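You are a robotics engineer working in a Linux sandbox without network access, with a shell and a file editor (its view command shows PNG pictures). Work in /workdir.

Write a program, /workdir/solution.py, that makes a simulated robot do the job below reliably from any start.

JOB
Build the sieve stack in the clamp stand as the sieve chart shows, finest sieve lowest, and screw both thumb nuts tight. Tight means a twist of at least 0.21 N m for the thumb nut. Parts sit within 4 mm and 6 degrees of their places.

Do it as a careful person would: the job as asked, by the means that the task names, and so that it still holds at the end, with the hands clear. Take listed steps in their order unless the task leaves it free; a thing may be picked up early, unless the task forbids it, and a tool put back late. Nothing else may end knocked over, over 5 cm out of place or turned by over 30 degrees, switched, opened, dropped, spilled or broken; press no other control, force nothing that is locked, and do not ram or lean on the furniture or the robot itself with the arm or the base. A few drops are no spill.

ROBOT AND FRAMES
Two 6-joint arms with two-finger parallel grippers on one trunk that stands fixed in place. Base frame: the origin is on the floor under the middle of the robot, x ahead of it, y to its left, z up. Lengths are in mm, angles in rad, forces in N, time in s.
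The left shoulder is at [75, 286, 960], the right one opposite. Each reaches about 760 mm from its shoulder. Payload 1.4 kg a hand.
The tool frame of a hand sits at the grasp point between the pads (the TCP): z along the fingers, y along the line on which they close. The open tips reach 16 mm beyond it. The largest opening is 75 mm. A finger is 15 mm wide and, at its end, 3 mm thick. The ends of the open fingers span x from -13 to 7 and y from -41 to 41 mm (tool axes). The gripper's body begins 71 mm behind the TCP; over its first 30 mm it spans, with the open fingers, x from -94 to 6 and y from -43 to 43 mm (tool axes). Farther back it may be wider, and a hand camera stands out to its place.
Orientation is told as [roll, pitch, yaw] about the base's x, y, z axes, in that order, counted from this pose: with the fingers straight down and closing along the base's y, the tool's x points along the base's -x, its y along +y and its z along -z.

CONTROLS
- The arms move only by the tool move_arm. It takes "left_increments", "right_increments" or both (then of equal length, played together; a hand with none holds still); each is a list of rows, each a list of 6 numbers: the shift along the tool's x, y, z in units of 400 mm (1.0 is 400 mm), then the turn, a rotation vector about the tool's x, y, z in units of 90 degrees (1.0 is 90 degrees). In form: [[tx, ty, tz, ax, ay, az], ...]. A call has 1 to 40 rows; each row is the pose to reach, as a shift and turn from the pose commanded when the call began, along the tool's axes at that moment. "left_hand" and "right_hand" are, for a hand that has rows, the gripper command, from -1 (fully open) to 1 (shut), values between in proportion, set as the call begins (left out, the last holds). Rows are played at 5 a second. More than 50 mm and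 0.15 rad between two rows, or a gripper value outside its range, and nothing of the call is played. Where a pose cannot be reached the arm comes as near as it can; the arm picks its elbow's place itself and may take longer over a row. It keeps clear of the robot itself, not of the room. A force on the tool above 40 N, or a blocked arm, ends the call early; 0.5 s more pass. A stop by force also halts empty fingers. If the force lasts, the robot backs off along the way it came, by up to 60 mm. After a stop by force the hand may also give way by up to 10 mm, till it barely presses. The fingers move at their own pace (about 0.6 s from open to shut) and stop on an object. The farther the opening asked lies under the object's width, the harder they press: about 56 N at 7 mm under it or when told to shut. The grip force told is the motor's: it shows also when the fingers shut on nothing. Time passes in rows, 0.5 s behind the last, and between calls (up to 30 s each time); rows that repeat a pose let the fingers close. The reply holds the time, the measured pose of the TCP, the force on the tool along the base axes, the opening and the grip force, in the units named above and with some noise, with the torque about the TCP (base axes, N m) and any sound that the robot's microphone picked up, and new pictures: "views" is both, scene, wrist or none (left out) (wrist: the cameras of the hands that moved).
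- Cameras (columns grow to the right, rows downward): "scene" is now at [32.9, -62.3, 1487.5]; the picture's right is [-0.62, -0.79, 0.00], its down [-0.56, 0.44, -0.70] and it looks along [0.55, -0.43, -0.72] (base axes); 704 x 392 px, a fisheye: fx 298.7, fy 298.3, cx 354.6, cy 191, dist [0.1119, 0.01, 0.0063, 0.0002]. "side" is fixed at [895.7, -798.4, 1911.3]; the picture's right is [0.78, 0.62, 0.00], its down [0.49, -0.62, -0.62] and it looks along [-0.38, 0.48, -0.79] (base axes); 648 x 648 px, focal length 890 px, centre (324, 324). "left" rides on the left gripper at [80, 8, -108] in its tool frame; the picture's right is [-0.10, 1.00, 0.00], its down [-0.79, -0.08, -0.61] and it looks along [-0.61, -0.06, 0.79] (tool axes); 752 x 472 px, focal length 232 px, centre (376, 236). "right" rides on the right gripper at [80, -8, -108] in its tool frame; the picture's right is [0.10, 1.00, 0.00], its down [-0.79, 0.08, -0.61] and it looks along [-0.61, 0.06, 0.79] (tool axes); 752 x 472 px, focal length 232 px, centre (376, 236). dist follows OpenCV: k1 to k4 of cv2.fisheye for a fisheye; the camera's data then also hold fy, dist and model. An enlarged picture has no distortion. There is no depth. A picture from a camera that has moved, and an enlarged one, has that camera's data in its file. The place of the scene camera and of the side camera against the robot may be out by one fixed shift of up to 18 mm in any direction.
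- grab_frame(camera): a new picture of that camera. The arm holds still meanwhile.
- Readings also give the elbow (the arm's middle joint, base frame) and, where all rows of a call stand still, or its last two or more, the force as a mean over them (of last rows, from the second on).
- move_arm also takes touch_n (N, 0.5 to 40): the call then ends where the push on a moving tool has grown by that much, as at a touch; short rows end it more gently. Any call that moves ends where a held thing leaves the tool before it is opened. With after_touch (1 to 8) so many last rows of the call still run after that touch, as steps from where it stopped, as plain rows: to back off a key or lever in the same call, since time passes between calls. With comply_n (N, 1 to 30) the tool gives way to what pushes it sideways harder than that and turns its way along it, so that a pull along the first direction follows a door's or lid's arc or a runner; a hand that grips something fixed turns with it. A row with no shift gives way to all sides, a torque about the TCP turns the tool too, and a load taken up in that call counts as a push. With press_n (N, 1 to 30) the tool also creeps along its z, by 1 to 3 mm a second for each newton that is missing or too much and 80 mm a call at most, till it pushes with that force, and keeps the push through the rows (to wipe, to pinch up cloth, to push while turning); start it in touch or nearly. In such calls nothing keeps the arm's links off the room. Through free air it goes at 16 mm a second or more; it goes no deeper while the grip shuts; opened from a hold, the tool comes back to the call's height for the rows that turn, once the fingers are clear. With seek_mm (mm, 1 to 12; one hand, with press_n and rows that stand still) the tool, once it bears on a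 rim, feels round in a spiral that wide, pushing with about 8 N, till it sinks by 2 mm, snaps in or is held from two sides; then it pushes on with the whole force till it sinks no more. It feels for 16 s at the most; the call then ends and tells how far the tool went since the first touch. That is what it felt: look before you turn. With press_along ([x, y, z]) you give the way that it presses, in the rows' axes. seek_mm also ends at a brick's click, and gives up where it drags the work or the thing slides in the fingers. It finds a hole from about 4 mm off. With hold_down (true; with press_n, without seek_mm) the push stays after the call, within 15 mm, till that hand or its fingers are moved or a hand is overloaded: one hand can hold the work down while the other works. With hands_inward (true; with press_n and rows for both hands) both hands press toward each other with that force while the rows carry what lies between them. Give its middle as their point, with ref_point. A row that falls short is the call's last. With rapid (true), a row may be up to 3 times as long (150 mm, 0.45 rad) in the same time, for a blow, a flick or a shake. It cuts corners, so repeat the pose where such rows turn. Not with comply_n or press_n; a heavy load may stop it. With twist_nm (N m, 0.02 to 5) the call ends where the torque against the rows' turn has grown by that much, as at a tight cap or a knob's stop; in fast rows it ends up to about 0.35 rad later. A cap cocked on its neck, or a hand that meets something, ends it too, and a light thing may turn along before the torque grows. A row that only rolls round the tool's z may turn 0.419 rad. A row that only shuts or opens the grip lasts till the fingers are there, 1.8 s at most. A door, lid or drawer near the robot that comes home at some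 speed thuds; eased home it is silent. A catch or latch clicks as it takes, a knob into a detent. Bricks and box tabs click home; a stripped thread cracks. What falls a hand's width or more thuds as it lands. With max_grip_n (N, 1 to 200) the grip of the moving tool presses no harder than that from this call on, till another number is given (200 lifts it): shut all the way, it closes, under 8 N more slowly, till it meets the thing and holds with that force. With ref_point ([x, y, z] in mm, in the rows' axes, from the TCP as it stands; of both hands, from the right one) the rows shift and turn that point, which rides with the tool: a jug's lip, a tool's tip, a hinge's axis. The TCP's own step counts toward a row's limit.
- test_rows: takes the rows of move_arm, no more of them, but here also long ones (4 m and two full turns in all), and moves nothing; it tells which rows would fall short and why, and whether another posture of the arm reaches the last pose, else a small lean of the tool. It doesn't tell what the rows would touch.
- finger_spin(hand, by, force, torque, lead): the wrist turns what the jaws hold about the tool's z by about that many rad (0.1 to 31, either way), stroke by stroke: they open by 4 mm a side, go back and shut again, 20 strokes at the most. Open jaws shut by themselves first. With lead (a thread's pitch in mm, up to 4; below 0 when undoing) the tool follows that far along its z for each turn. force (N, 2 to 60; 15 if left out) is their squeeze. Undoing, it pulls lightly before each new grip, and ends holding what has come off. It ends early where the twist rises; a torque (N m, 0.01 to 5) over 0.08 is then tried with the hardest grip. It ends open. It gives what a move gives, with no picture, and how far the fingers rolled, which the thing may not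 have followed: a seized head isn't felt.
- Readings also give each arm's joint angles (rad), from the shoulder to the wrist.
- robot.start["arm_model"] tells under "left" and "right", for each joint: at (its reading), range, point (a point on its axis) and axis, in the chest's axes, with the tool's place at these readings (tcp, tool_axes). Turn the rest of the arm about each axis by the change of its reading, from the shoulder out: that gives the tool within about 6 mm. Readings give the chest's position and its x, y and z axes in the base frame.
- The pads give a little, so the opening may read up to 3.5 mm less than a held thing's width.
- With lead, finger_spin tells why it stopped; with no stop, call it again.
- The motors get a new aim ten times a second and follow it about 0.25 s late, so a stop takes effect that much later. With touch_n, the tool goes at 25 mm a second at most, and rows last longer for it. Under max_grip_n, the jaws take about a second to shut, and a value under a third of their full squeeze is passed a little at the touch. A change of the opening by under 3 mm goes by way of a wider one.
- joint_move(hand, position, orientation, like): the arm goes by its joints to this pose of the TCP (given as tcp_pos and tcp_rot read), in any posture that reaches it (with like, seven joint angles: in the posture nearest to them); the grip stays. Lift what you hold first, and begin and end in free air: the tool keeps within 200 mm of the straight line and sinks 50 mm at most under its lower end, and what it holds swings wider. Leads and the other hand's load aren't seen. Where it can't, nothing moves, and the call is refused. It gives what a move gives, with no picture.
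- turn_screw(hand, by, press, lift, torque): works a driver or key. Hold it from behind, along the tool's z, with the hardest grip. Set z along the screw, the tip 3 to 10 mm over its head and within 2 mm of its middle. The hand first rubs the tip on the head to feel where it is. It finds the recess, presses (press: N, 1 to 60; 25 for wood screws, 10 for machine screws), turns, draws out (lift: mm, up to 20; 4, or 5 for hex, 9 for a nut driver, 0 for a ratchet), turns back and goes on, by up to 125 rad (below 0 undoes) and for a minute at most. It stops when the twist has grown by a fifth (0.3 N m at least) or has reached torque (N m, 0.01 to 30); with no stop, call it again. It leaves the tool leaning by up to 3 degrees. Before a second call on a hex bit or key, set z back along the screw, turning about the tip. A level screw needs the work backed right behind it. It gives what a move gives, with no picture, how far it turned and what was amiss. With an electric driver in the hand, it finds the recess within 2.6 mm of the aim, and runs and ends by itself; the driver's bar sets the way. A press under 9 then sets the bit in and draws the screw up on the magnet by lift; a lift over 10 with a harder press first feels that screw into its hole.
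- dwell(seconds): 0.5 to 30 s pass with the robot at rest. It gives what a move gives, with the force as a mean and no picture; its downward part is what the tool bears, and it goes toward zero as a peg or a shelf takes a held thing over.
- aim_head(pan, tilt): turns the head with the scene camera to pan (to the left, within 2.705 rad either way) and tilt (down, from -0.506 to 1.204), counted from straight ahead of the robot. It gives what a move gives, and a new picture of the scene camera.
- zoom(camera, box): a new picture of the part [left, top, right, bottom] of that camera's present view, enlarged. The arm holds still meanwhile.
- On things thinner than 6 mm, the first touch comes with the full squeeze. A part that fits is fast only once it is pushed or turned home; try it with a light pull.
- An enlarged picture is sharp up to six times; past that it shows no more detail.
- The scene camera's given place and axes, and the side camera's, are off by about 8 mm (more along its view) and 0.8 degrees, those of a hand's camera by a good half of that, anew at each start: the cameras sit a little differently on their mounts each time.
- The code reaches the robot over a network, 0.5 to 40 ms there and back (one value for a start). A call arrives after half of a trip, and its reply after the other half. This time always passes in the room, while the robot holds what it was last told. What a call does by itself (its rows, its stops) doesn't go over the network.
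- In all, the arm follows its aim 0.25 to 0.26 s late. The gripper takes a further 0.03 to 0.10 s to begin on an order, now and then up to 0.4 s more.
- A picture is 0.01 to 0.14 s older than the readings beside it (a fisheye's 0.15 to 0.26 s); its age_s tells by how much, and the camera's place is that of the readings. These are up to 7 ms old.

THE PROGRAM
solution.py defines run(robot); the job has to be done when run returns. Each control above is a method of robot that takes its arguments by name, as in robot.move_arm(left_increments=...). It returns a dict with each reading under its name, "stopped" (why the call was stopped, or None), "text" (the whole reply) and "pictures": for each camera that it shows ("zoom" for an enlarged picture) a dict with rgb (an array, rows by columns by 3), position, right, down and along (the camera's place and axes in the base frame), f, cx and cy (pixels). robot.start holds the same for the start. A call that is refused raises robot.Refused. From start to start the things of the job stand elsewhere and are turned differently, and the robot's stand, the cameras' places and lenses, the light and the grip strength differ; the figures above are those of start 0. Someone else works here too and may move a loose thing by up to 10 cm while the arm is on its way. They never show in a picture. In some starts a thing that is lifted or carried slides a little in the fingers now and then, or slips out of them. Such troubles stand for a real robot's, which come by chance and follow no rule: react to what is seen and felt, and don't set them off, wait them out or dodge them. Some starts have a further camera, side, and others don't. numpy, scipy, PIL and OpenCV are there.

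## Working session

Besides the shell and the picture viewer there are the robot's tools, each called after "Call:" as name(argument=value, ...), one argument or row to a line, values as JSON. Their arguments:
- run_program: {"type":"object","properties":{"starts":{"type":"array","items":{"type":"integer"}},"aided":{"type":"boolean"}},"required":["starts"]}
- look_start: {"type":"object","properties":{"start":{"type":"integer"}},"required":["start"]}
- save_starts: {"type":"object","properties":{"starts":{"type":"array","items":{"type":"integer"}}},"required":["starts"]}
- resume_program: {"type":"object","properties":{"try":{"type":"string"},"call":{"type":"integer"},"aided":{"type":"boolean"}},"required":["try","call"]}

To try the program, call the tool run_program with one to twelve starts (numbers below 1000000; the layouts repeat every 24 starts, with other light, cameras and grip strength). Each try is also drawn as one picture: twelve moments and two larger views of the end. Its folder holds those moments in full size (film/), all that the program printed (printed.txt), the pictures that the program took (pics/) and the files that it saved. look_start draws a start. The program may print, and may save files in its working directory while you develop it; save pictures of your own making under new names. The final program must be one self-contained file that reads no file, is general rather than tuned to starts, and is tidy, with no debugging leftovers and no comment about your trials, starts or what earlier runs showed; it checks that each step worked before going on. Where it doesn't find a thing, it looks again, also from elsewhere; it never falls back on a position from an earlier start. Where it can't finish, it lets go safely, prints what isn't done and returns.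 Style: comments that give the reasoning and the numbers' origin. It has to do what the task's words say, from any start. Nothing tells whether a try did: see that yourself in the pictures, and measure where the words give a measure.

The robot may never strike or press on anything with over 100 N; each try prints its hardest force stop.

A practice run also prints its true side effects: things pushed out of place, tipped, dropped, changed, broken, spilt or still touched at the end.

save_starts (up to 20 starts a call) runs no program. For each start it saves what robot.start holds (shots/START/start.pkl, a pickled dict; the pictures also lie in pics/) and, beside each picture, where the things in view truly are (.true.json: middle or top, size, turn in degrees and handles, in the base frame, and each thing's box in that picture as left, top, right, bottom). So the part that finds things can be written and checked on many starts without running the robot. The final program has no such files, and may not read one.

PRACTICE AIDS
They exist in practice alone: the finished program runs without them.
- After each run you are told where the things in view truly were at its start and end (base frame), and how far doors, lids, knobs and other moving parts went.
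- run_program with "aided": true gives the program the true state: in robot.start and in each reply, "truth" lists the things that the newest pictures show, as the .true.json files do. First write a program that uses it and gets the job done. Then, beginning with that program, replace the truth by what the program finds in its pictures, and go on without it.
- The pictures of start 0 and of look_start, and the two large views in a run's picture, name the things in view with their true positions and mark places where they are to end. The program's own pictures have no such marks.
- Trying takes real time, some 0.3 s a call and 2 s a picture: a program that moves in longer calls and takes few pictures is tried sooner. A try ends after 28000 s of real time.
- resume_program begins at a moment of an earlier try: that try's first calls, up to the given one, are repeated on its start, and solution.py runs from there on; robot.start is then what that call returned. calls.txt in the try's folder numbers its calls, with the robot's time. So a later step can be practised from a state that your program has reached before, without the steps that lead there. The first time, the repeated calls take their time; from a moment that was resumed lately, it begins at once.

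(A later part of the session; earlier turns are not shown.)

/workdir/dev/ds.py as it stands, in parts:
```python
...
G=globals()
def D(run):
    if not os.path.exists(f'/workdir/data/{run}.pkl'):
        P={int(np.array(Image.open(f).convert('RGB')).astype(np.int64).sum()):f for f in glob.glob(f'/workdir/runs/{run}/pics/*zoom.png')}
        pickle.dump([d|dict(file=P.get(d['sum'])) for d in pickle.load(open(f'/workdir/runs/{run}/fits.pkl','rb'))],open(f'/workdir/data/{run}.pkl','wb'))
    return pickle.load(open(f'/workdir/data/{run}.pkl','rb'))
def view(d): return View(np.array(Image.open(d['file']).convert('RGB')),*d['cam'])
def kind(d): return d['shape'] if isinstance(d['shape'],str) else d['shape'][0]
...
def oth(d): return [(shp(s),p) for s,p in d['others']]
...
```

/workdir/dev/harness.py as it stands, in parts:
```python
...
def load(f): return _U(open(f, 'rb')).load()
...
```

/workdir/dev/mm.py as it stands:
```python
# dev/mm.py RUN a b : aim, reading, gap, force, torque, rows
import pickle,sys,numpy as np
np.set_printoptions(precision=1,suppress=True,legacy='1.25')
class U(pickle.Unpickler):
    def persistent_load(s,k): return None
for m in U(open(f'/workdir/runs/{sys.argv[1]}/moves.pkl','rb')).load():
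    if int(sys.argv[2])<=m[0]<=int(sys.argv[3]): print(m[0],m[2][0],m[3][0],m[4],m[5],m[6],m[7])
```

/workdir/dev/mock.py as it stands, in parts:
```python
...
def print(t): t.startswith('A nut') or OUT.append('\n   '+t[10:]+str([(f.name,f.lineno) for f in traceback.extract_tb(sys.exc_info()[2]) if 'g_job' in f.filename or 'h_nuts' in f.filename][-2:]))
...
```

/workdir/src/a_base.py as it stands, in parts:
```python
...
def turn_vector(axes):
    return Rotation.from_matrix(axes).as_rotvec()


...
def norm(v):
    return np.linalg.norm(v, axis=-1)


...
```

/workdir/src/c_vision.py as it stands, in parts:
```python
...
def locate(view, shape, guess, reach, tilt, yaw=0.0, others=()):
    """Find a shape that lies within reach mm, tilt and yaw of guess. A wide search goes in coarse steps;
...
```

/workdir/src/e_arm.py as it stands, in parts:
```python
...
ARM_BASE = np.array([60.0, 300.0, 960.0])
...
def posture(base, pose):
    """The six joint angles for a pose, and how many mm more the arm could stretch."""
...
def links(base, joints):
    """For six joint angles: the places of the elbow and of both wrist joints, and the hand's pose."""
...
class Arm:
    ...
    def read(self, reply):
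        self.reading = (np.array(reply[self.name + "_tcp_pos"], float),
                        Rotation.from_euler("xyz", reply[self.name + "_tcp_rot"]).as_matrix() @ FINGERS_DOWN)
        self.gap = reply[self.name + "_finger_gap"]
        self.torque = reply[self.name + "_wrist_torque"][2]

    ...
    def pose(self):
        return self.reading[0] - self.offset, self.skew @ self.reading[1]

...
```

View /tmp/s.png

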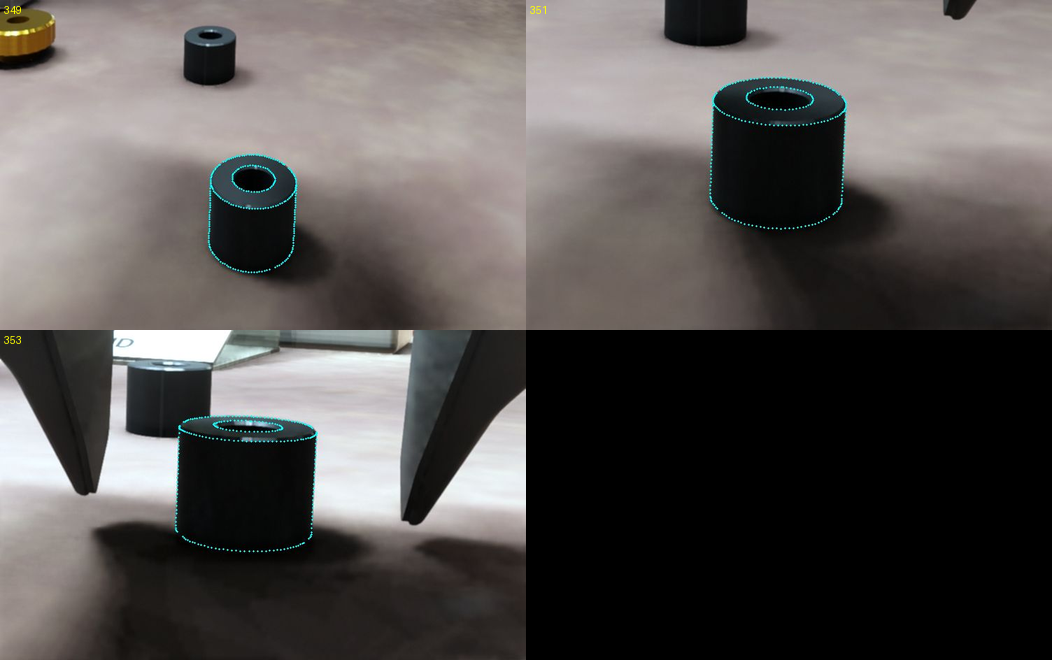

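```bash
cd /workdir && python3 dev/mm.py 036_start55 992 1032; python3 dev/mm.py 036_start55 1095 1118;  sed -n 984,1003p runs/036_start55/calls.txt
```

```text
992 [ 565.5  111.7 1024.4] [ 565.5  116.4 1023. ] 46.4 [2.4, -2.6, 0.9] [0.04, 0.02, 0.06] 2
993 [ 565.5  111.7 1024.4] [ 565.2  116.2 1022.5] 27.2 [1.7, -2.1, -0.4] [0.0, 0.02, 0.04] 1
994 [ 561.   118.3 1015.1] [ 564.7  121.4 1021.7] 27.3 [-2.3, -2.2, 0.6] [0.03, 0.12, 0.04] 26
995 [ 561.   118.3 1015.1] [ 560.8  121.4 1014.7] 46.6 [0.8, 0.4, -0.9] [0.01, 0.03, -0.02] 3
996 [ 563.1  112.8 1025.5] [ 567.1  113.4 1028.7] 46.6 [-2.7, 3.2, -1.5] [-0.04, -0.02, -0.05] 23
997 [ 565.5  111.7 1024.4] [ 563.9  116.6 1021.6] 46.6 [2.8, -2.7, 0.2] [0.01, -0.02, 0.01] 3
999 [ 566.   112.1 1024.2] [ 565.3  116.2 1022.5] 46.6 [0.7, -2.4, -0.5] [0.02, 0.04, 0.02] 2
1000 [ 566.   112.1 1024.2] [ 565.   116.3 1022.5] 26.7 [0.0, -1.6, 0.1] [-0.06, -0.15, 0.02] 1
1001 [ 566.   112.1 1004.2] [ 565.9  117.  1018.9] 26.7 [-2.2, -3.9, 10.4] [0.26, 0.35, -0.02] 3
1002 [ 565.5  112.  1005.2] [ 565.9  117.4 1019.8] 26.7 [-3.1, -4.6, 9.7] [0.38, 0.22, 0.06] 3
1003 [ 565.   111.9 1006.2] [ 565.5  117.3 1020.8] 26.7 [-2.7, -3.3, 7.6] [0.33, 0.13, 0.04] 3
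1004 [ 564.5  111.8 1007.1] [ 565.9  117.5 1021.4] 26.7 [-3.9, -3.2, 9.0] [0.24, 0.31, 0.06] 3
1005 [ 564.   111.8 1008.1] [ 565.8  117.5 1022.2] 26.7 [-3.5, -2.3, 8.5] [0.21, 0.27, 0.08] 3
1006 [ 563.6  111.7 1009. ] [ 566.7  117.7 1023.4] 26.7 [-2.8, -1.0, 7.2] [0.22, 0.19, 0.05] 3
1007 [ 563.3  111.9 1009.4] [ 566.1  117.8 1023.4] 26.7 [-2.7, -0.8, 8.1] [0.2, 0.2, 0.06] 3
1008 [ 563.   112.1 1009.8] [ 567.6  118.1 1024.5] 26.7 [-2.0, -1.0, 6.6] [0.19, 0.23, 0.08] 3
1009 [ 562.7  112.3 1010.2] [ 567.3  118.1 1025. ] 26.7 [-1.4, -0.3, 5.4] [0.06, 0.14, 0.06] 3
1010 [ 562.4  112.5 1010.6] [ 566.9  118.3 1025.3] 26.7 [-2.3, 0.3, 5.9] [-0.06, 0.26, 0.03] 3
1011 [ 562.1  112.7 1011. ] [ 567.8  117.3 1025.7] 26.7 [-1.9, 1.5, 4.9] [-0.02, 0.2, 0.09] 3
1012 [ 561.9  113.3 1009.2] [ 567.6  117.2 1025.7] 26.7 [-1.6, 0.8, 4.8] [-0.12, 0.22, 0.06] 3
1013 [ 561.7  113.9 1007.5] [ 568.1  117.  1025.7] 26.7 [-2.2, 1.6, 5.5] [-0.16, 0.2, 0.07] 3
1014 [ 561.5  114.4 1005.7] [ 567.4  117.5 1025.4] 26.7 [-4.9, 1.9, 3.5] [-0.35, -0.02, 0.04] 3
1015 [ 561.3  115.  1003.9] [ 567.6  117.7 1024.9] 26.7 [-6.4, 3.5, 5.9] [-0.33, 0.19, 0.08] 3
1016 [ 561.1  115.6 1002.2] [ 568.4  118.2 1024.6] 26.7 [-7.1, 4.2, 6.4] [-0.45, 0.14, 0.04] 3
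1017 [ 561.1  116.  1002.1] [ 567.9  119.  1024.2] 26.7 [-5.6, 4.3, 5.7] [-0.49, 0.09, 0.02] 3
1018 [ 561.1  116.4 1001.9] [ 568.9  120.  1023.4] 26.7 [-5.7, 4.3, 5.6] [-0.46, 0.11, 0.01] 3
1019 [ 561.1  116.8 1001.8] [ 569.1  120.7 1023. ] 26.7 [-4.9, 5.0, 7.1] [-0.38, 0.28, 0.06] 3
1020 [ 561.1  117.2 1001.6] [ 569.1  121.1 1022.7] 26.7 [-2.3, 3.6, 7.0] [-0.41, 0.37, 0.07] 3
1021 [ 561.1  117.6 1001.5] [ 569.1  121.1 1022.2] 26.7 [-1.6, 3.8, 7.3] [-0.44, 0.47, 0.08] 3
1022 [ 561.1  117.8 1001.2] [ 569.1  121.8 1021.8] 26.7 [-0.2, 3.5, 8.3] [-0.45, 0.5, 0.08] 3
1023 [ 561.2  118.1 1000.9] [ 568.9  121.6 1021.4] 26.7 [-0.2, 3.5, 9.4] [-0.37, 0.65, 0.07] 3
1024 [ 561.3  118.3 1000.6] [ 567.5  121.8 1020.9] 26.7 [-0.5, 4.1, 10.5] [-0.31, 0.59, 0.05] 3
1025 [ 561.3  118.5 1000.3] [ 567.8  122.  1020.6] 26.8 [-0.4, 4.7, 9.7] [-0.29, 0.55, 0.06] 3
1026 [ 561.4  118.7 1000. ] [ 566.2  122.2 1019.9] 26.8 [-0.3, 4.5, 11.3] [0.09, 0.48, 0.02] 3
1027 [ 561.4  118.7 1020. ] [ 567.3  123.2 1023.1] 26.8 [-1.4, -0.2, -0.1] [-0.21, 0.02, -0.02] 3
1028 [ 561.4  118.7 1020. ] [ 563.3  122.  1021.1] 45.7 [-3.5, -1.3, -1.1] [0.0, -0.03, 0.03] 3
1029 [ 563.5  113.1 1025.3] [ 566.   114.  1027.3] 45.7 [-2.9, 2.4, -1.3] [-0.03, 0.0, -0.04] 23
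1030 [ 566.   112.1 1024.2] [ 565.   116.4 1022.1] 45.7 [2.8, -2.7, 0.3] [0.03, 0.01, 0.02] 3
1032 [ 569.7  113.7 1023.5] [ 568.1  118.1 1023.1] 45.7 [0.4, -1.1, -0.3] [0.04, 0.0, 0.04] 2
1095 [ 572.8  118.2 1023.8] [ 574.3  118.8 1025.9] 46.3 [-3.3, 3.7, -1.2] [0.0, -0.02, -0.04] 23
1096 [ 575.2  117.1 1022.8] [ 573.6  121.8 1021.5] 46.3 [3.2, -1.9, 0.7] [0.03, 0.0, 0.04] 3
1098 [ 582.3  120.4 1022. ] [ 579.2  125.  1024.4] 46.3 [-3.0, 1.6, -0.2] [0.03, -0.01, 0.03] 2
1099 [ 582.3  120.4 1022. ] [ 582.1  121.4 1025. ] 26.1 [-0.2, -1.0, 0.4] [0.12, 0.2, 0.07] 1
1100 [ 582.3  120.4 1002. ] [ 583.8  122.3 1021.5] 26.3 [-1.4, -4.7, 11.6] [0.36, 0.51, -0.05] 3
1101 [ 581.9  120.3 1003. ] [ 583.9  122.9 1022.4] 26.3 [-0.3, -5.3, 11.4] [0.39, 0.53, 0.13] 3
1102 [ 581.4  120.3 1003.9] [ 583.2  122.6 1023.1] 26.3 [-4.3, -3.4, 7.1] [0.35, 0.12, 0.1] 3
1103 [ 580.9  120.2 1004.9] [ 582.9  123.  1023.9] 26.3 [-4.8, -3.3, 9.6] [0.27, 0.23, 0.13] 3
1104 [ 580.4  120.1 1005.8] [ 582.4  123.8 1024.7] 26.3 [-2.7, -1.7, 8.7] [0.16, 0.3, 0.2] 3
1105 [ 579.9  120.  1006.8] [ 582.3  125.2 1025.2] 26.3 [-3.5, -2.1, 8.0] [0.12, 0.32, 0.17] 3
1106 [ 579.6  120.2 1007.2] [ 584.   125.3 1026. ] 26.3 [-2.8, -1.0, 7.1] [0.15, 0.24, 0.19] 3
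1107 [ 579.4  120.4 1007.6] [ 584.1  125.4 1026.5] 26.3 [-3.1, -2.0, 5.7] [0.14, 0.22, 0.17] 3
1108 [ 579.1  120.7 1008. ] [ 584.4  125.9 1026.9] 26.3 [-2.9, -1.8, 7.1] [0.06, 0.19, 0.15] 3
1109 [ 578.8  120.9 1008.4] [ 584.   126.4 1027.1] 26.4 [-1.8, 0.5, 5.5] [-0.05, 0.2, 0.2] 3
1110 [ 578.5  121.1 1008.8] [ 584.3  126.8 1027.5] 26.4 [-2.0, 0.5, 4.9] [-0.03, 0.17, 0.23] 3
1111 [ 578.3  121.6 1007. ] [ 585.1  125.9 1027.9] 26.4 [-2.0, 0.1, 6.8] [-0.11, 0.19, 0.19] 3
1112 [ 578.1  122.2 1005.2] [ 585.1  126.4 1027.5] 26.4 [-1.3, 1.1, 5.8] [-0.19, 0.22, 0.22] 3
1113 [ 577.9  122.8 1003.5] [ 584.8  126.9 1027.4] 26.4 [-4.5, 1.5, 5.0] [-0.33, 0.02, 0.15] 3
1114 [ 577.7  123.4 1001.7] [ 586.1  128.4 1026.9] 26.3 [-5.7, 1.0, 5.3] [-0.16, 0.1, 0.56] 3
1115 [ 577.7  123.4 1021.7] [ 582.9  129.1 1030. ] 26.3 [-1.0, 0.2, 0.6] [-0.13, -0.27, 0.36] 3
1116 [ 577.7  123.4 1021.7] [ 579.   127.4 1024.2] 46.2 [0.2, 0.4, -1.0] [-0.03, -0.04, 0.05] 3
1117 [ 577.7  123.4 1021.7] [ 579.   127.4 1024.3] 46.2 [-0.1, 0.6, -1.0] [0.0, -0.03, 0.05] 3
1118 [ 585.7  129.2 1015.3] [ 585.2  130.6 1019.9] 46.2 [-2.4, 1.2, 0.4] [-0.02, -0.03, -0.02] 4
984 1638.4 s zoom
985 1639.9 s move_arm
986 1641.8 s move_arm
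987 1647.5 s move_arm
988 1648.9 s move_arm
989 1654.0 s move_arm
990 1655.1 s move_arm
991 1655.1 s zoom
992 1656.7 s move_arm
993 1659.4 s move_arm
994 1665.1 s move_arm
995 1666.4 s move_arm
996 1671.5 s move_arm
997 1672.6 s move_arm
998 1672.7 s zoom
999 1674.2 s move_arm
1000 1675.7 s move_arm
1001 1676.8 s move_arm
1002 1677.9 s move_arm
1003 1679.0 s move_arm
```

```bash
cd /workdir && for r in 025 026 027 028; do echo == $r; ls runs/${r}_start0 | grep -v "^f[0-9]" | tr '\n' ' '; grep -v "ASM\|NUT r" runs/${r}_start0/log.txt | tail -42 | cut -c1-190; done
```

```text
== 025
calls.txt film film.png fits.pkl log.txt moves.pkl pics printed.txt solution.py state0747.pkl state0930.pkl state0985.pkl  933 t1613 h 0.26 [-1.1 -0.1 -2. ] nut ([563.0, -88.0, 1014.0], 105.0, 0) stand ([569.0, -145.0], -84.0, 0)
 shut ([0.04, -0.03, 0.05], [-0.6, -1.1, 0.1], 26.8, 21.9)
 turned -42.2 None ([-0.03, 0.03, 0.09], [4.8, 2.4, -0.1], 26.6, 22.4) nut ([561.0, -88.0, 1014.0], 66.0, 0) stand ([568.0, -146.0], -84.0, 0)
 941 t1628 h 0.14 [ 0.5 -0.4 -0.2] nut ([563.0, -88.0, 1014.0], 70.0, 0) stand ([569.0, -145.0], -84.0, 0)
 shut ([0.02, -0.01, -0.01], [0.9, -0.3, -0.2], 27.5, 21.0)
 turned -42.3 None ([0.0, 0.09, 0.1], [5.8, 2.5, 0.0], 27.3, 19.7) nut ([562.0, -88.0, 1014.0], 30.0, 0) stand ([568.0, -146.0], -84.0, 0)
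 949 t1643 h 0.16 [0.6 0.3 1.2] nut ([563.0, -88.0, 1014.0], 32.0, 0) stand ([569.0, -145.0], -84.0, 0)
 shut ([0.04, -0.11, 0.09], [-0.1, 0.4, 0.2], 27.1, 20.6)
 turned -42.0 None ([-0.02, 0.03, 0.1], [5.3, 3.3, -1.6], 26.8, 21.5) nut ([563.0, -88.0, 1014.0], -10.0, 0) stand ([568.0, -145.0], -84.0, 0)
 957 t1658 h 0.13 [ 0.3  0.5 -0.8] nut ([563.0, -88.0, 1014.0], -9.0, 0) stand ([569.0, -145.0], -84.0, 0)
 shut ([-0.04, -0.19, 0.01], [-1.0, -0.2, 0.7], 26.9, 21.4)
 turned -42.2 None ([-0.02, 0.11, 0.1], [5.0, 1.7, -0.7], 26.8, 21.0) nut ([563.0, -88.0, 1014.0], -49.0, 0) stand ([569.0, -145.0], -84.0, 0)
 965 t1673 h 0.18 [-0.1 -0.2 -0.1] nut ([563.0, -88.0, 1014.0], -48.0, 0) stand ([569.0, -145.0], -84.0, 0)
 shut ([0.04, -0.18, 0.0], [-0.8, -0.3, 0.4], 27.3, 21.3)
 turned -41.8 None ([-0.02, 0.07, 0.13], [5.1, 2.0, -0.3], 26.5, 21.3) nut ([562.0, -88.0, 1014.0], -79.0, 0) stand ([568.0, -145.0], -84.0, 0)
 973 t1691 h 0.11 [-0.5 -0.1 -1.1] nut ([563.0, -88.0, 1014.0], -78.0, 0) stand ([569.0, -145.0], -84.0, 0)
 shut ([0.06, -0.04, 0.03], [0.2, -0.5, 0.5], 27.2, 21.3)
 turned -42.0 None ([-0.01, 0.01, 0.15], [4.3, 2.4, -1.1], 26.6, 21.5) nut ([562.0, -88.0, 1014.0], -109.0, 0) stand ([568.0, -145.0], -84.0, 0)
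 981 t1707 h 0.20 [-0.3  0.1 -0. ] nut ([563.0, -88.0, 1014.0], -108.0, 0) stand ([569.0, -145.0], -84.0, 0)
 shut ([0.03, -0.1, 0.0], [2.5, -0.3, 1.2], 27.1, 21.0)
  !! 984 stopped in row 27 (right hand): the torque grew by the amount asked; the commanded pose is now the measured one []
 turned -42.0 stopped in row 27 (right hand): the torque grew by the amount asked; the commanded pose is now the measured one ([0.03, 0.07, 0.04], [1.5, 0.1, 0.0], 26.6, 21.0) nut ([563.0, -
t: 1719.3
left_tcp_pos: [170.2, 448.6, 999.5]
left_tcp_rot: [0.019, -0.031, 0.876]
left_force: [-0.1, 0.9, 0.6]
left_wrist_torque: [-0.01, 0.01, 0.0]
left_finger_gap: 75.1
left_grasp_force: 0.1
left_joint angles: [-0.909, -0.192, 0.0, 1.916, 1.384, 1.588, -0.033]
left_elbow: [42.2, 276.3, 1217.8]
ri
== checkpoint 985
 more -44.0 -43.6 ([0.06, 0.08, 0.15], [4.1, -0.2, -0.4], 26.6, 21.4) nut ([563.0, -88.0, 1013.0], -141.0, 0) stand ([568.0, -145.0], -85.0, 0)
 more -46.0 -45.5 ([0.1, 0.06, 0.16], [2.9, -0.6, 0.5], 26.6, 21.1) nut ([563.0, -88.0, 1013.0], -143.0, 0) stand ([569.0, -145.0], -85.0, 0)
 more -48.0 -47.4 ([0.03, -0.01, 0.16], [2.4, 0.0, -0.3], 26.6, 21.1) nut ([563.0, -88.0, 1013.0], -144.0, 0) stand ([568.0, -145.0], -85.0, 0)
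 more -50.0 -49.4 ([0.12, 0.02, 0.2], [2.1, -0.5, 0.7], 26.6, 21.1) nut ([563.0, -88.0, 1013.0], -146.0, 0) stand ([568.0, -145.0], -85.0, 0)
 more -52.0 -51.0 ([0.13, -0.03, 0.14], [0.5, -0.4, -0.3], 26.6, 21.1) nut ([562.0, -88.0, 1014.0], -148.0, 0) stand ([568.0, -145.0], -85.0, 0)
 more -54.0 -53.2 ([-0.03, 0.15, 0.13], [2.3, 0.7, 1.2], 26.6, 21.5) nut ([562.0, -88.0, 1014.0], -150.0, 0) stand ([568.0, -145.0], -85.0, 0)
 more -56.0 -55.0 ([0.01, 0.05, 0.14], [-0.2, -1.1, 0.6], 26.6, 20.6) nut ([562.0, -88.0, 1013.0], -151.0, 0) stand ([568.0, -145.0], -85.0, 0)
 more -58.0 -57.1 ([-0.01, 0.01, 0.14], [0.3, -1.7, -0.2], 26.6, 21.1) nut ([561.0, -88.0, 1014.0], -153.0, 0) stand ([568.0, -145.0], -85.0, 0)
calls 1005 t 1734.7
== 026
calls.txt film film.png fits.pkl log.txt moves.pkl pics printed.txt solution.py  933 h 0.09 nut ([563, -88, 1014], 104, 0) stand ([569, -145], -84, 0) lid 968
 torque [0.04, 0.04, -0.01, 0.04, 0.1]
 943 h 0.22 nut ([563, -88, 1014], 27, 0) stand ([569, -145], -84, 0) lid 968
 torque [0.06, 0.07, 0.13, 0.13, 0.12]
 953 h 0.11 nut ([563, -88, 1014], -57, 0) stand ([569, -145], -84, 0) lid 968
 torque [0.1, 0.11, 0.16, 0.16, 0.15]
 963 h 0.14 nut ([563, -88, 1013], -140, 0) stand ([569, -145], -84, 0) lid 968
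 torque [0.08, 0.17, 0.43, 0.4, 0.31]
Traceback (most recent call last):
  File "solution.py", line 1549, in run
    main(load(f'/workdir/runs/{RESUME[0]}/state{RESUME[1]:04d}.pkl') if RESUME else None)
    ~~~~^^^^^^^^^^^^^^^^^^^^^^^^^^^^^^^^^^^^^^^^^^^^^^^^^^^^^^^^^^^^^^^^^^^^^^^^^^^^^^^^^
  File "solution.py", line 1561, in main
    s.swing_back(); s.shut(30); L = [T()]
    ~~~~~~~~~~~~^^
  File "solution.py", line 1526, in g
    r = f(s, *a, **k)
  File "solution.py", line 1433, in swing_back
    height = self.look()
  File "solution.py", line 1375, in look
    view = self.job.sight_stand(self.arm, reach, self.place())
  File "solution.py", line 1109, in sight_stand
    raise Trouble(f"the {arm.name} hand's camera does not find the stand")
<run_path>.Trouble: the right hand's camera does not find the stand

calls 974 t 1683.9
== 027
calls.txt film film.png fits.pkl log.txt moves.pkl pics printed.txt solution.py  951 h 0.15 nut ([563, -88, 1014], 26) st ([569, -145], -84, 0)
 torque [0.06, (-0.03, 6.4), 0.06, 0.15, 0.13, 0.11, 0.13, 0.14, 0.11, 0.13, 0.11, 0.12, 0.11]
 969 h 0.05 nut ([563, -87, 1014], -58) st ([568, -145], -85, 0)
 torque [0.04, (0.04, 5.6), 0.14, 0.16, 0.12, 0.16, 0.13, 0.13, 0.17, 0.15, 0.14, 0.18, 0.14]
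 987 h 0.06 nut ([563, -87, 1013], -143) st ([568, -145], -85, 0)
 17.6 20.0 0.5 [-3.0, -1.2, 2.0] nut ([564, -82, 1013], 170) st ([560, -140], -94, 0)
 torque [-0.05, (-0.1, 7.0), 0.1, 0.17, 0.17, 0.2, 0.2]
nut ([564, -82, 1013], 171) st ([560, -140], -94, 0)
 1028 h 0.42 nut ([558, -198, 1014], 53) st ([561, -140], -93, 0)
 torque [-0.02, (-0.03, 9.2), 0.09, 0.13, 0.14, 0.16, 0.17, 0.14, 0.15, 0.16, 0.15, 0.15, 0.15, 0.18]
 1047 h 0.26 nut ([558, -198, 1014], -47) st ([561, -140], -93, 0)
 -10.9 -9.6 0.55 [-0.7, -3.2, 2.4] nut ([558, -198, 1014], -112) st ([561, -140], -93, 0)
 -13.7 -12.5 0.66 [-3.3, -4.0, 1.8] nut ([557, -198, 1014], -112) st ([561, -140], -93, 0)
 -16.6 -15.7 0.53 [-4.5, -3.4, 3.5] nut ([557, -198, 1014], -112) st ([561, -140], -93, 0)
 -19.4 -18.3 0.41 [1.0, -2.6, 3.8] nut ([557, -198, 1014], -112) st ([561, -140], -93, 0)
 -22.2 -21.5 0.48 [-1.3, -3.3, 1.7] nut ([557, -198, 1014], -112) st ([561, -140], -93, 0)
 -25.0 -24.4 0.37 [-0.4, -3.3, 1.5] nut ([557, -198, 1014], -112) st ([561, -140], -93, 0)
 -27.8 -27.4 0.33 [1.2, -3.2, 1.7] nut ([557, -198, 1014], -112) st ([560, -140], -93, 0)
 -30.7 -30.5 0.36 [0.9, -4.2, 1.6] nut ([556, -198, 1014], -113) st ([560, -141], -94, 0)
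 -33.5 -33.5 0.4 [0.3, -4.6, 2.7] nut ([556, -199, 1014], -113) st ([560, -141], -94, 0)
 torque [0.05, (-0.02, 6.8), 0.1, 0.14, 0.15, 0.2, 0.16, 0.16, 0.15, 0.16]
 1080 h 0.40 nut ([556, -199, 1014], -113) st ([560, -141], -94, 0)
 48.4 50.2 0.52 [5.0, -0.1, 2.5] nut ([555, -199, 1014], -113) st ([560, -141], -94, 0)
 45.5 47.7 0.58 [5.2, -0.4, 2.3] nut ([554, -198, 1014], -113) st ([559, -141], -94, 0)
 42.7 44.8 0.6 [4.1, -0.9, 1.5] nut ([554, -199, 1014], -114) st ([559, -141], -95, 0)
 39.9 42.1 0.57 [5.2, -0.7, 2.1] nut ([553, -199, 1014], -114) st ([558, -141], -95, 0)
 37.1 39.0 0.53 [3.7, 0.6, 1.1] nut ([552, -199, 1014], -114) st ([558, -141], -95, 1)
 34.2 36.1 0.43 [5.0, 0.1, 2.1] nut ([553, -199, 1014], -114) st ([559, -141], -95, 0)
 31.4 32.9 0.38 [4.2, -1.1, 1.7] nut ([553, -199, 1014], -114) st ([559, -141], -95, 0)
 28.6 29.8 0.33 [5.1, 0.7, 1.7] nut ([554, -199, 1014], -114) st ([559, -141], -95, 0)
 25.8 26.9 0.29 [5.7, -0.3, 1.7] nut ([554, -199, 1014], -114) st ([559, -141], -95, 0)
 23.0 24.3 0.25 [4.3, 0.9, 1.4] nut ([554, -199, 1014], -114) st ([559, -141], -95, 0)
 20.1 21.6 0.45 [2.4, -0.9, -0.4] nut ([554, -199, 1014], -114) st ([559, -141], -95, 0)
 17.3 19.0 0.52 [4.0, -1.0, 0.5] nut ([553, -199, 1014], -114) st ([559, -141], -95, 0)
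 14.5 16.0 0.56 [4.1, -1.9, 1.5] nut ([552, -199, 1014], -115) st ([558, -141], -96, 0)
 11.7 13.5 0.55 [3.8, -1.7, 1.9] nut ([551, -199, 1014], -115) st ([558, -142], -97, 0)
 8.8 10.4 0.52 [2.7, -1.1, 1.4] nut ([551, -199, 1014], -116) st ([558, -142], -97, 0)
 6.0 7.3 0.51 [-0.9, -2.4, 1.1] nut ([550, -199, 1014], -116) st ([557, -142], -97, 0)
 3.2 4.6 0.48 [-1.3, -1.9, 0.9] nut ([549, -199, 1014], -117) st ([557, -141], -98, 0)
 torque [0.14, (-0.06, 5.3), 0.19]
nut ([549, -199, 1014], -116) st ([557, -141], -98, 0)
calls 1124 t 1853.1
== 028
calls.txt film film.png fits.pkl log.txt moves.pkl pics printed.txt solution.py   933 h 0.27 [-1.  -0.2 -2. ] nut ([563, -88, 1014], 105) st ([569, -145], -84, 0)
  961 h 0.01 [ 0.9 -0.1 -0.2] nut ([563, -88, 1014], 4) st ([569, -145], -84, 0)
  989 h 0.06 [-0.5  1.7  0.7] nut ([563, -86, 1014], -101) st ([566, -144], -87, 0)
A nut is tight at 0.42 N m.
nut ([564, -84, 1013], -169) st ([564, -142], -90, 0)
1032 survey 0 of 0 bench 778.3 [ 559.8 -150.2  778.3]
nut ([564, -200, 1014], 51) st ([564, -142], -90, 0) 89.45113550458235
  1055 rehearsed right [ 71.5  46.1  20.7  -4.7 -30.1 -55.5] [0.07, 0.06, 0.07, 0.03, 0.03, 0.03]
  1058 h 0.43 [0.5 0.2 2.6] nut ([564, -200, 1014], 55) st ([564, -142], -90, 0)
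  1091 h 0.23 [-0.7  0.  -0.6] nut ([564, -200, 1014], -69) st ([563, -142], -90, 0)
A nut is tight at 0.62 N m.
nut ([564, -200, 1014], -69) st ([563, -142], -90, 0) 89.45113550458235
1129 survey 0 of 0 bench 778.3 [ 558.2 -149.7  778.3]
nut ([561, -200, 1014], -110) st ([562, -142], -91, 0) 88.47560154916017
nut ([563, -84, 1013], -169) st ([562, -142], -91, 0)
 undo 25.7 24.8 -0.11 nut ([565, -84, 1014], -168) st ([563, -142], -91, 1)
 undo 27.2 26.4 -0.14 nut ([566, -84, 1014], -167) st ([564, -142], -91, 1)
 undo 28.7 27.6 -0.21 nut ([567, -84, 1014], -166) st ([564, -142], -91, 1)
 undo 30.2 29.3 -0.17 nut ([566, -84, 1014], -164) st ([564, -142], -91, 1)
 undo 31.7 30.7 -0.17 nut ([566, -84, 1014], -163) st ([564, -142], -91, 1)
 undo 33.2 32.0 -0.16 nut ([566, -84, 1014], -161) st ([563, -142], -91, 1)
 undo 34.7 34.0 -0.2 nut ([565, -84, 1014], -159) st ([563, -142], -91, 0)
 undo 36.2 35.5 -0.2 nut ([566, -84, 1014], -158) st ([563, -142], -91, 1)
 undo 37.7 37.1 -0.16 nut ([566, -84, 1014], -157) st ([564, -142], -91, 1)
 undo 39.2 38.4 -0.17 nut ([566, -84, 1014], -155) st ([564, -142], -91, 1)
 undo 40.7 40.0 -0.22 nut ([566, -84, 1014], -154) st ([563, -142], -91, 1)
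 undo 42.2 41.6 -0.2 nut ([565, -84, 1014], -152) st ([563, -142], -91, 0)
calls 1171 t 1925.4
```

```bash
cd /workdir && cat dev/ds.py dev/mm.py; ls data runs; sed -n 1,40p dev/simctl.py
```

```text
# neutral dataset access: D(run) -> list of dicts; view(d), shp(desc), oth(d)
exec(open('/workdir/dev/v.py').read())
G=globals()
def D(run):
    if not os.path.exists(f'/workdir/data/{run}.pkl'):
        P={int(np.array(Image.open(f).convert('RGB')).astype(np.int64).sum()):f for f in glob.glob(f'/workdir/runs/{run}/pics/*zoom.png')}
        pickle.dump([d|dict(file=P.get(d['sum'])) for d in pickle.load(open(f'/workdir/runs/{run}/fits.pkl','rb'))],open(f'/workdir/data/{run}.pkl','wb'))
    return pickle.load(open(f'/workdir/data/{run}.pkl','rb'))
def view(d): return View(np.array(Image.open(d['file']).convert('RGB')),*d['cam'])
def kind(d): return d['shape'] if isinstance(d['shape'],str) else d['shape'][0]
def shp(s,play=0.8):
    if isinstance(s,str): return G[s]
    if s[0]=='GRIPPER': return gripper(abs(s[1]))
    S=STAND
    for k,at in s[1]: S=S.joined(G[k],at,play)
    return S
def oth(d): return [(shp(s),p) for s,p in d['others']]
def told(d):
    j=json.load(open(d['file'][:-4]+'.json')); return np.array(j['position'],float),turn(turn_vector(np.c_[j['right'],j['down'],j['along']].astype(float)))
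def err(d,pose):
    """offset and turn (deg) from the told camera to the camera in the job's frame, at a point 130 mm ahead"""
    cam=compose(compose(d['guess'],inverse(pose)),d['cam'][:2]); t=told(d)
    return (t[0]+130*t[1][:,2])-(cam[0]+130*cam[1][:,2]),turn_vector(cam[1]@t[1].T)/DEG
# dev/mm.py RUN a b : aim, reading, gap, force, torque, rows
import pickle,sys,numpy as np
np.set_printoptions(precision=1,suppress=True,legacy='1.25')
class U(pickle.Unpickler):
    def persistent_load(s,k): return None
for m in U(open(f'/workdir/runs/{sys.argv[1]}/moves.pkl','rb')).load():
    if int(sys.argv[2])<=m[0]<=int(sys.argv[3]): print(m[0],m[2][0],m[3][0],m[4],m[5],m[6],m[7])
data:
020_start0.pkl
021_start4.pkl
025_start0.pkl
028_start0.pkl
030_start51.pkl
030_start60.pkl
031_start51.pkl
031_start54.pkl
034_start50.pkl
034_start53.pkl
036_start52.pkl
036_start55.pkl
bench_030_start60.pkl
bench_031_start51.pkl
bench_031_start54.pkl

runs:
002_start1
004_start0
005_start0
006_start0
007_start0
008_start0
009_start0
010_start0
011_start0
012_start0
013_start0
014_start1
014_start12
014_start14
014_start17
014_start18
014_start22
014_start3
014_start5
014_start7
014_start9
015_start0
016_start0
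017_start0
018_start0
019_start0
020_start0
021_start4
022_start0
023_start0
024_start0
025_start0
026_start0
027_start0
028_start0
029_start0
030_start51
030_start60
031_start51
031_start54
032_start0
033_start0
034_start50
034_start53
035_start53
036_start52
036_start55
exec(open('/workdir/dev/v.py').read())
def pose_of(base,q):
    out=ahead(q[0]); across=np.cross(Z,out)
    up,fore,link=(np.sin(a)*out+np.cos(a)*Z for a in (q[1],q[1]+q[2]-CRANK,q[1]+q[2]+q[3]))
    un=np.cross(across,link); z=np.cos(q[4])*link+np.sin(q[4])*across
    axes=turn(z*q[5])@np.c_[un,np.cross(z,un),z]
    return base+SHOULDER*out+UPPER_ARM*up+FOREARM*fore+WRIST*link+axes@(TCP_ASIDE,0,HAND),axes
B=ARM_BASE; D=np.array([1,5.5,1.5,13,9,9])*1e-3
rng=np.random.default_rng(0)
class Sim:
    def __init__(s,start):
        s.d=D*rng.uniform(.75,1.3,6); s.true_sag=rng.normal(0,1,6)*np.array([.7,3,5,4,1.5,1.5])*1e-3
        s.q=posture(B,start)[0]; s.aim=start; s.reading=start; s.n=0; s.sag=np.zeros(6); s.path=[]
    def play(s,aim):
        s.aim=aim; s.n+=1
        c=posture(B,(aim[0]+rng.normal(0,.55,3),turn(rng.normal(0,.0015,3))@aim[1]))[0]-s.true_sag
        s.q=np.clip(s.q,c-s.d,c+s.d); s.reading=pose_of(B,s.q); s.path.append(s.reading[0])
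    def settle(s,goal,aside=1.,up=2.,tries=5):
        for _ in range(tries):
            lack=goal[0]-s.reading[0]
            if norm(lack[:2])<aside and abs(lack[2])<up and norm(turn_vector(goal[1]@s.reading[1].T))<1.2*DEG: break
            s.nudge(goal)
    def lower(s,goal,step):
        for _ in range(40):
            above=(s.reading[0]-goal[0])[2]
            if above<.6: break
            s.nudge(moved(goal,(above-np.clip(above,2.5,step))*Z))
class A(Sim):
    kp,kr=.3,.75
    def nudge(s,goal):
        lack,rot=goal[0]-s.reading[0],turn_vector(goal[1]@s.reading[1].T)
        s.play((s.aim[0]+lack-s.kp*at_most(lack,5),turn(rot-s.kr*at_most(rot,DEG))@s.aim[1]))
class C(A): kp,kr=.3,.3
class C2(A): kp,kr=.5,.5
class F(Sim):
    g,w,k=.4,.003,1.
    def nudge(s,goal):
        want=posture(B,goal)[0]; lack=want-s.q
        s.play(pose_of(B,want+s.sag+s.k*D*np.tanh(lack/s.w))); s.sag+=s.g*(want-s.q)
class F2(F): g=.25
```

```bash
cd /workdir && export OMP_NUM_THREADS=1 OPENBLAS_NUM_THREADS=1 && cat > /tmp/sl.py <<'E'
exec(open('/workdir/dev/ds.py').read())
for run in ['020_start0','021_start4','031_start51','034_start50','034_start53','036_start52','036_start55']:
    print('==',run); line=''; last=None
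    for d in D(run):
        k=kind(d)
        if k not in('SLEEVE','NUT') or not d['file']: continue
        g=[abs(s[1]) for s,p in d['others'] if not isinstance(s,str) and s[0]=='GRIPPER'][0]
        if d['reach']==25: print(line); line=k+' '
        if d['reach']==2.5: continue
        v=view(d); f=locate(v,G[k],d['guess'],d['reach'],d['tilt'],0,oth(d))
        c=f.pose[0]+f.pose[1]@(8*Z)
        line+=f"{'H' if g<35 else 'b'}{d['n']}:{norm(c-v.eye):.1f}({f.support:.2f},{v.f/232:.0f}x) "
    print(line)
E
python3 /tmp/sl.py 2>&1 | cut -c1-900
```

```text
== 020_start0

SLEEVE b391:166.9(0.83,4x) b394:149.1(0.76,6x) b398:138.6(0.72,6x) H401:138.0(0.78,6x) H403:139.3(0.73,2x) H407:139.0(0.77,2x) H412:138.7(0.75,3x) H415:138.7(0.77,3x) H422:138.7(0.80,2x) H427:138.7(0.75,3x) H432:138.6(0.75,3x) H441:138.2(0.74,3x) b445:221.4(0.73,2x) 
SLEEVE b447:161.1(0.85,4x) b450:148.2(0.79,6x) b454:139.5(0.82,6x) H457:138.7(0.79,6x) H459:137.7(0.57,2x) H465:137.9(0.57,2x) H470:137.5(0.59,2x) H474:137.1(0.60,2x) H479:137.9(0.61,2x) H483:137.6(0.62,2x) H491:139.3(0.63,2x) b495:225.7(0.78,2x) 
NUT b497:168.0(0.72,4x) b500:148.9(0.58,6x) b504:138.2(0.63,6x) H507:138.6(0.79,6x) H509:139.1(0.82,2x) H513:138.9(0.82,3x) H520:138.4(0.83,3x) H523:138.5(0.84,3x) H526:138.8(0.83,3x) H533:138.4(0.80,3x) b538:222.9(0.73,2x) 
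NUT b540:161.9(0.69,4x) b543:146.2(0.66,6x) b546:139.2(0.71,6x) H549:138.9(0.81,6x) H551:138.4(0.87,2x) H556:138.2(0.91,2x) H561:138.4(0.85,2x) H568:138.2(0.90,2x) H575:138.5(0.87,2x) H580:138.5(0.88,2x) H585:138.7(0.85,2x) b592:226.0(0.67,2x) 
== 021_start4

== 031_start51

SLEEVE b564:175.7(0.83,4x) b566:162.1(0.76,6x) b568:149.6(0.77,6x) H572:149.7(0.69,6x) H574:150.3(0.64,2x) H578:150.2(0.64,3x) H582:150.4(0.67,3x) H590:150.1(0.55,3x) b593:230.8(0.69,2x) 
SLEEVE b597:168.4(0.79,4x) b599:156.0(0.60,6x) b601:144.1(0.70,6x) H604:143.5(0.80,6x) H606:143.8(0.73,2x) H610:143.7(0.73,3x) H613:143.6(0.71,3x) H616:143.7(0.72,3x) H620:143.6(0.76,3x) H623:143.6(0.71,3x) H626:143.7(0.76,3x) H631:143.7(0.72,3x) H634:143.6(0.73,2x) H640:143.6(0.73,3x) H645:143.5(0.68,3x) H649:143.6(0.77,3x) H654:143.8(0.77,3x) H658:143.6(0.74,3x) 
SLEEVE b702:169.1(0.81,4x) b704:155.5(0.71,6x) b706:143.5(0.69,6x) H710:143.2(0.76,6x) H712:143.5(0.68,2x) H716:143.5(0.83,3x) H720:143.2(0.74,3x) H723:143.5(0.70,3x) H728:143.4(0.74,3x) 
SLEEVE b772:167.5(0.80,4x) b775:156.0(0.67,6x) b777:143.9(0.61,6x) H781:143.7(0.74,6x) H783:144.5(0.73,2x) H787:144.2(0.80,3x) H792:144.0(0.75,3x) H795:143.9(0.78,3x) H802:143.7(0.70,3x) b805:221.1(0.81,2x) 
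NUT b809:172.8(0.68,4x) b812:160.4(0.56,6x) b814:149.2(0.65,6x) H817:149.4(0.78,6x) H819:150.2(0.87,2x) H823:149.6(0.84,3x) H829:149.5(0.83,3x) H835:149.5(0.85,3x) H839:149.2(0.83,2x) H846:148.6(0.86,2x) H852:149.1(0.84,3x) H858:149.2(0.83,3x) 
NUT b894:172.2(0.69,4x) b896:161.4(0.57,6x) b898:148.9(0.65,6x) H901:149.3(0.80,6x) H903:150.1(0.87,2x) H907:149.5(0.86,3x) H913:148.7(0.86,2x) H916:148.9(0.85,3x) H920:148.8(0.84,3x) H923:148.8(0.83,3x) H930:148.8(0.86,2x) H935:148.8(0.85,3x) H939:149.0(0.83,3x) H943:148.7(0.84,3x) H949:149.0(0.84,3x) H953:148.6(0.83,3x) H958:148.8(0.84,3x) H963:149.5(0.82,3x) H966:149.0(0.84,3x) H972:148.6(0.86,3x) H976:148.9(0.79,3x) 
NUT b1012:170.6(0.68,4x) b1016:161.0(0.58,6x) b1018:150.0(0.67,6x) H1021:150.5(0.79,6x) H1023:151.8(0.86,2x) H1027:150.7(0.82,3x) H1032:150.6(0.83,3x) H1035:150.4(0.80,3x) H1038:150.7(0.84,3x) H1042:150.7(0.82,2x) b1045:228.8(0.80,2x) 
NUT b1048:166.0(0.66,4x) b1050:155.8(0.58,6x) b1052:150.5(0.76,6x) 
== 034_start50

SLEEVE b376:157.9(0.72,3x) b379:143.8(0.69,6x) b381:129.4(0.66,6x) H385:131.2(0.68,6x) H387:133.2(0.58,2x) H390:132.4(0.66,2x) H392:132.3(0.63,2x) H398:132.3(0.65,3x) b401:214.5(0.79,4x) 
SLEEVE b404:157.6(0.75,3x) b406:139.7(0.77,6x) b408:130.9(0.80,6x) H411:129.2(0.77,6x) H413:127.4(0.46,2x) H413:136.5(0.62,2x) H416:136.4(0.22,2x) H416:137.1(0.62,2x) H420:137.5(0.55,2x) H422:137.7(0.59,2x) H426:136.7(0.56,2x) H427:135.9(0.61,2x) H430:135.8(0.58,2x) H432:135.5(0.63,2x) H435:136.2(0.56,2x) H440:136.6(0.59,2x) H441:136.5(0.58,2x) H445:137.1(0.55,2x) H445:130.6(0.52,2x) H449:137.0(0.57,2x) H450:136.5(0.60,2x) H453:136.3(0.61,2x) H456:136.5(0.59,2x) H461:136.4(0.57,2x) 
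SLEEVE b497:152.2(0.74,3x) b499:140.4(0.80,6x) b501:131.2(0.80,6x) H504:130.2(0.74,6x) H506:129.7(0.45,2x) H506:141.4(0.59,2x) H509:141.4(0.32,2x) H509:142.5(0.45,2x) H511:142.6(0.49,2x) H511:134.1(0.48,2x) H516:140.9(0.50,2x) H516:135.4(0.53,2x) H521:137.7(0.55,2x) H523:138.3(0.57,2x) H528:138.1(0.62,2x) H529:137.8(0.61,2x) H533:138.0(0.64,2x) H537:137.8(0.60,2x) H538:137.3(0.59,2x) H542:138.1(0.62,2x) H545:137.8(0.61,2x) H547:138.1(0.55,2x) H551:137.3(0.59,2x) H552:137.1(0.63,2x) H557:137.8(0.61,2x) H560:137.9(0.58,2x) H565:137.8(0.62,2x) 
== 034_start53

SLEEVE b412:158.5(0.72,4x) b416:146.8(0.60,6x) b418:138.8(0.66,6x) H422:139.5(0.73,6x) H424:136.0(0.61,2x) H427:135.9(0.53,2x) H427:142.3(0.68,2x) H431:141.9(0.59,2x) H436:141.8(0.62,2x) H441:142.0(0.54,2x) H441:131.0(0.60,2x) H446:130.2(0.56,2x) H451:129.7(0.48,2x) H451:130.5(0.59,2x) H456:132.3(0.50,2x) H456:137.8(0.62,2x) H461:135.9(0.59,2x) H466:135.8(0.52,2x) H466:143.0(0.57,2x) 
SLEEVE b502:167.5(0.72,4x) b505:147.6(0.57,6x) b507:139.0(0.71,6x) H512:138.2(0.73,6x) H514:137.2(0.62,2x) H517:135.2(0.51,2x) H517:140.5(0.65,2x) H521:140.6(0.55,2x) H525:140.7(0.58,2x) H532:139.8(0.46,2x) H532:141.2(0.54,2x) b535:222.7(0.71,2x) 
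SLEEVE b539:169.7(0.76,4x) b541:154.4(0.68,6x) b543:144.7(0.71,6x) H547:141.6(0.69,6x) H549:143.4(0.58,2x) H552:143.7(0.55,2x) H554:143.6(0.52,2x) H554:143.4(0.52,2x) H556:143.9(0.55,2x) H563:142.9(0.49,2x) H563:142.4(0.49,2x) b566:223.6(0.73,3x) 
NUT b569:169.3(0.70,4x) b571:155.8(0.51,6x) b573:143.3(0.57,6x) H577:143.2(0.77,6x) H579:143.5(0.79,2x) H582:143.5(0.77,3x) H585:143.0(0.77,3x) H587:142.7(0.77,3x) H590:142.8(0.75,3x) b593:219.4(0.78,5x) 
NUT b596:171.1(0.71,4x) b598:153.9(0.53,6x) b600:143.1(0.59,6x) H604:143.4(0.74,6x) H606:144.8(0.77,2x) H609:143.5(0.77,2x) H614:143.1(0.76,2x) H617:143.3(0.77,2x) H620:143.7(0.80,2x) b623:219.8(0.73,3x) 
== 036_start52

SLEEVE b349:158.1(0.76,4x) b351:152.0(0.68,6x) b353:143.0(0.67,6x) 
SLEEVE b390:178.5(0.79,4x) b392:149.3(0.68,6x) b394:140.3(0.68,6x) H398:139.2(0.61,6x) H401:139.1(0.63,6x) H405:138.8(0.71,6x) H408:138.8(0.68,6x) H416:138.6(0.67,6x) b419:216.9(0.71,4x) 
== 036_start55

SLEEVE b340:169.5(0.84,4x) b342:157.4(0.69,6x) b344:151.1(0.73,6x) H348:149.3(0.78,6x) H351:149.3(0.71,6x) H355:149.0(0.76,6x) H358:149.0(0.78,6x) H366:148.8(0.73,6x) b369:231.9(0.81,3x) 
SLEEVE b372:169.8(0.89,4x) b374:157.2(0.78,6x) b376:151.1(0.65,6x) H380:147.1(0.60,6x) H383:146.8(0.65,6x) H387:146.9(0.68,6x) H391:146.8(0.63,6x) H396:146.9(0.61,6x) H399:146.9(0.65,6x) H402:147.4(0.64,6x) H407:147.3(0.60,6x) H410:147.0(0.63,6x) H415:147.4(0.66,6x) H421:147.2(0.61,6x) H427:146.8(0.61,6x) H435:147.6(0.58,6x) H438:151.3(0.66,6x) H441:148.7(0.61,6x) H447:147.7(0.63,6x) H450:146.6(0.67,6x) H455:146.9(0.61,6x) 
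SLEEVE b491:179.5(0.71,4x) b493:155.0(0.70,6x) b495:144.9(0.67,6x) H500:143.7(0.74,6x) 
SLEEVE b518:185.6(0.83,4x) b520:161.4(0.63,6x) b522:149.4(0.67,6x) H526:148.9(0.77,6x) H529:148.7(0.71,6x) H533:148.7(0.69,6x) H539:148.8(0.67,6x) H545:148.9(0.76,6x) H548:148.9(0.79,6x) H554:148.8(0.71,6x) H557:148.7(0.69,6x) H561:148.6(0.70,6x) H568:148.5(0.68,6x) b571:228.4(0.83,4x) 
NUT b575:160.3(0.66,4x) b577:151.9(0.65,6x) b579:144.7(0.82,6x) H582:145.0(0.87,6x) H585:144.4(0.88,6x) H589:144.5(0.92,6x) H593:144.5(0.91,6x) H596:144.4(0.90,6x) H600:144.5(0.91,6x) H604:144.5(0.86,6x) b607:222.0(0.84,4x) 
NUT b611:176.1(0.65,4x) b613:161.3(0.55,6x) b615:148.5(0.69,6x) H619:150.5(0.79,6x) H622:150.6(0.82,6x) H626:150.6(0.79,6x) H631:150.8(0.78,6x) H634:150.8(0.79,6x) H638:150.8(0.74,6x) b641:226.5(0.83,4x) 
```

```bash
cd /workdir && export OMP_NUM_THREADS=1 OPENBLAS_NUM_THREADS=1 && cat > /tmp/k.py <<'E'
exec(open('/workdir/dev/v.py').read())
class U(pickle.Unpickler):
    def persistent_load(s,k): return None
np.set_printoptions(precision=2,suppress=True)
for run in ['036_start55','036_start52','034_start53']:
  for nm,side in(('left',1),('right',-1)):
    A=[];B=[]
    for m in U(open(f'/workdir/runs/{run}/moves.pkl','rb')).load():
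        if m[1]!=nm: continue
        base=ARM_BASE*(1,side,1); q=posture(base,m[3])[0]; c=posture(base,m[2])[0]
        p0=links(base,q)[1]
        J=np.array([np.r_[(p[0]-p0[0])/1e3,turn_vector(p[1]@p0[1].T)]/1e-4 for p in (links(base,q+1e-4*e)[1] for e in np.eye(6))])
        A.append(c-q);B.append(-J@np.r_[m[5],m[6]])
    A=np.array(A);B=np.array(B)
    print(run,nm,len(A),[(np.polyfit(A[:,i],B[:,i],1).round(2).tolist(),np.corrcoef(A[:,i],B[:,i])[0,1].round(2)) for i in range(6)])
E
python3 /tmp/k.py
```

```text
036_start55 left 609 [([103.37, 0.18], np.float64(0.47)), ([26.01, 0.77], np.float64(0.3)), ([1.15, 0.56], np.float64(0.03)), ([1.31, 0.17], np.float64(0.13)), ([2.19, 0.08], np.float64(0.23)), ([3.49, -0.03], np.float64(0.64))]
036_start55 right 287 [([93.3, 0.13], np.float64(0.32)), ([19.03, -0.02], np.float64(0.21)), ([12.66, -0.04], np.float64(0.15)), ([-10.98, -0.05], np.float64(-0.37)), ([-12.91, 0.05], np.float64(-0.4)), ([6.98, 0.02], np.float64(0.57))]
036_start52 left 158 [([8.29, -0.03], np.float64(0.11)), ([11.61, -0.11], np.float64(0.12)), ([20.6, -0.24], np.float64(0.18)), ([-14.93, -0.19], np.float64(-0.34)), ([1.94, -0.0], np.float64(0.17)), ([1.58, -0.01], np.float64(0.26))]
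036_start52 right 159 [([-6.94, -0.01], np.float64(-0.05)), ([23.21, -0.02], np.float64(0.24)), ([15.19, -0.23], np.float64(0.14)), ([-11.84, -0.2], np.float64(-0.33)), ([4.58, -0.01], np.float64(0.26)), ([-0.16, 0.0], np.float64(-0.02))]
034_start53 left 234 [([38.11, -0.07], np.float64(0.22)), ([48.4, -0.08], np.float64(0.33)), ([17.03, -0.19], np.float64(0.13)), ([2.72, -0.13], np.float64(0.11)), ([6.94, -0.02], np.float64(0.5)), ([3.22, -0.01], np.float64(0.42))]
034_start53 right 359 [([0.77, 0.08], np.float64(0.01)), ([2.55, 0.02], np.float64(0.18)), ([0.45, -0.01], np.float64(0.03)), ([-0.94, -0.03], np.float64(-0.16)), ([0.37, 0.03], np.float64(0.04)), ([0.75, -0.01], np.float64(0.43))]
```

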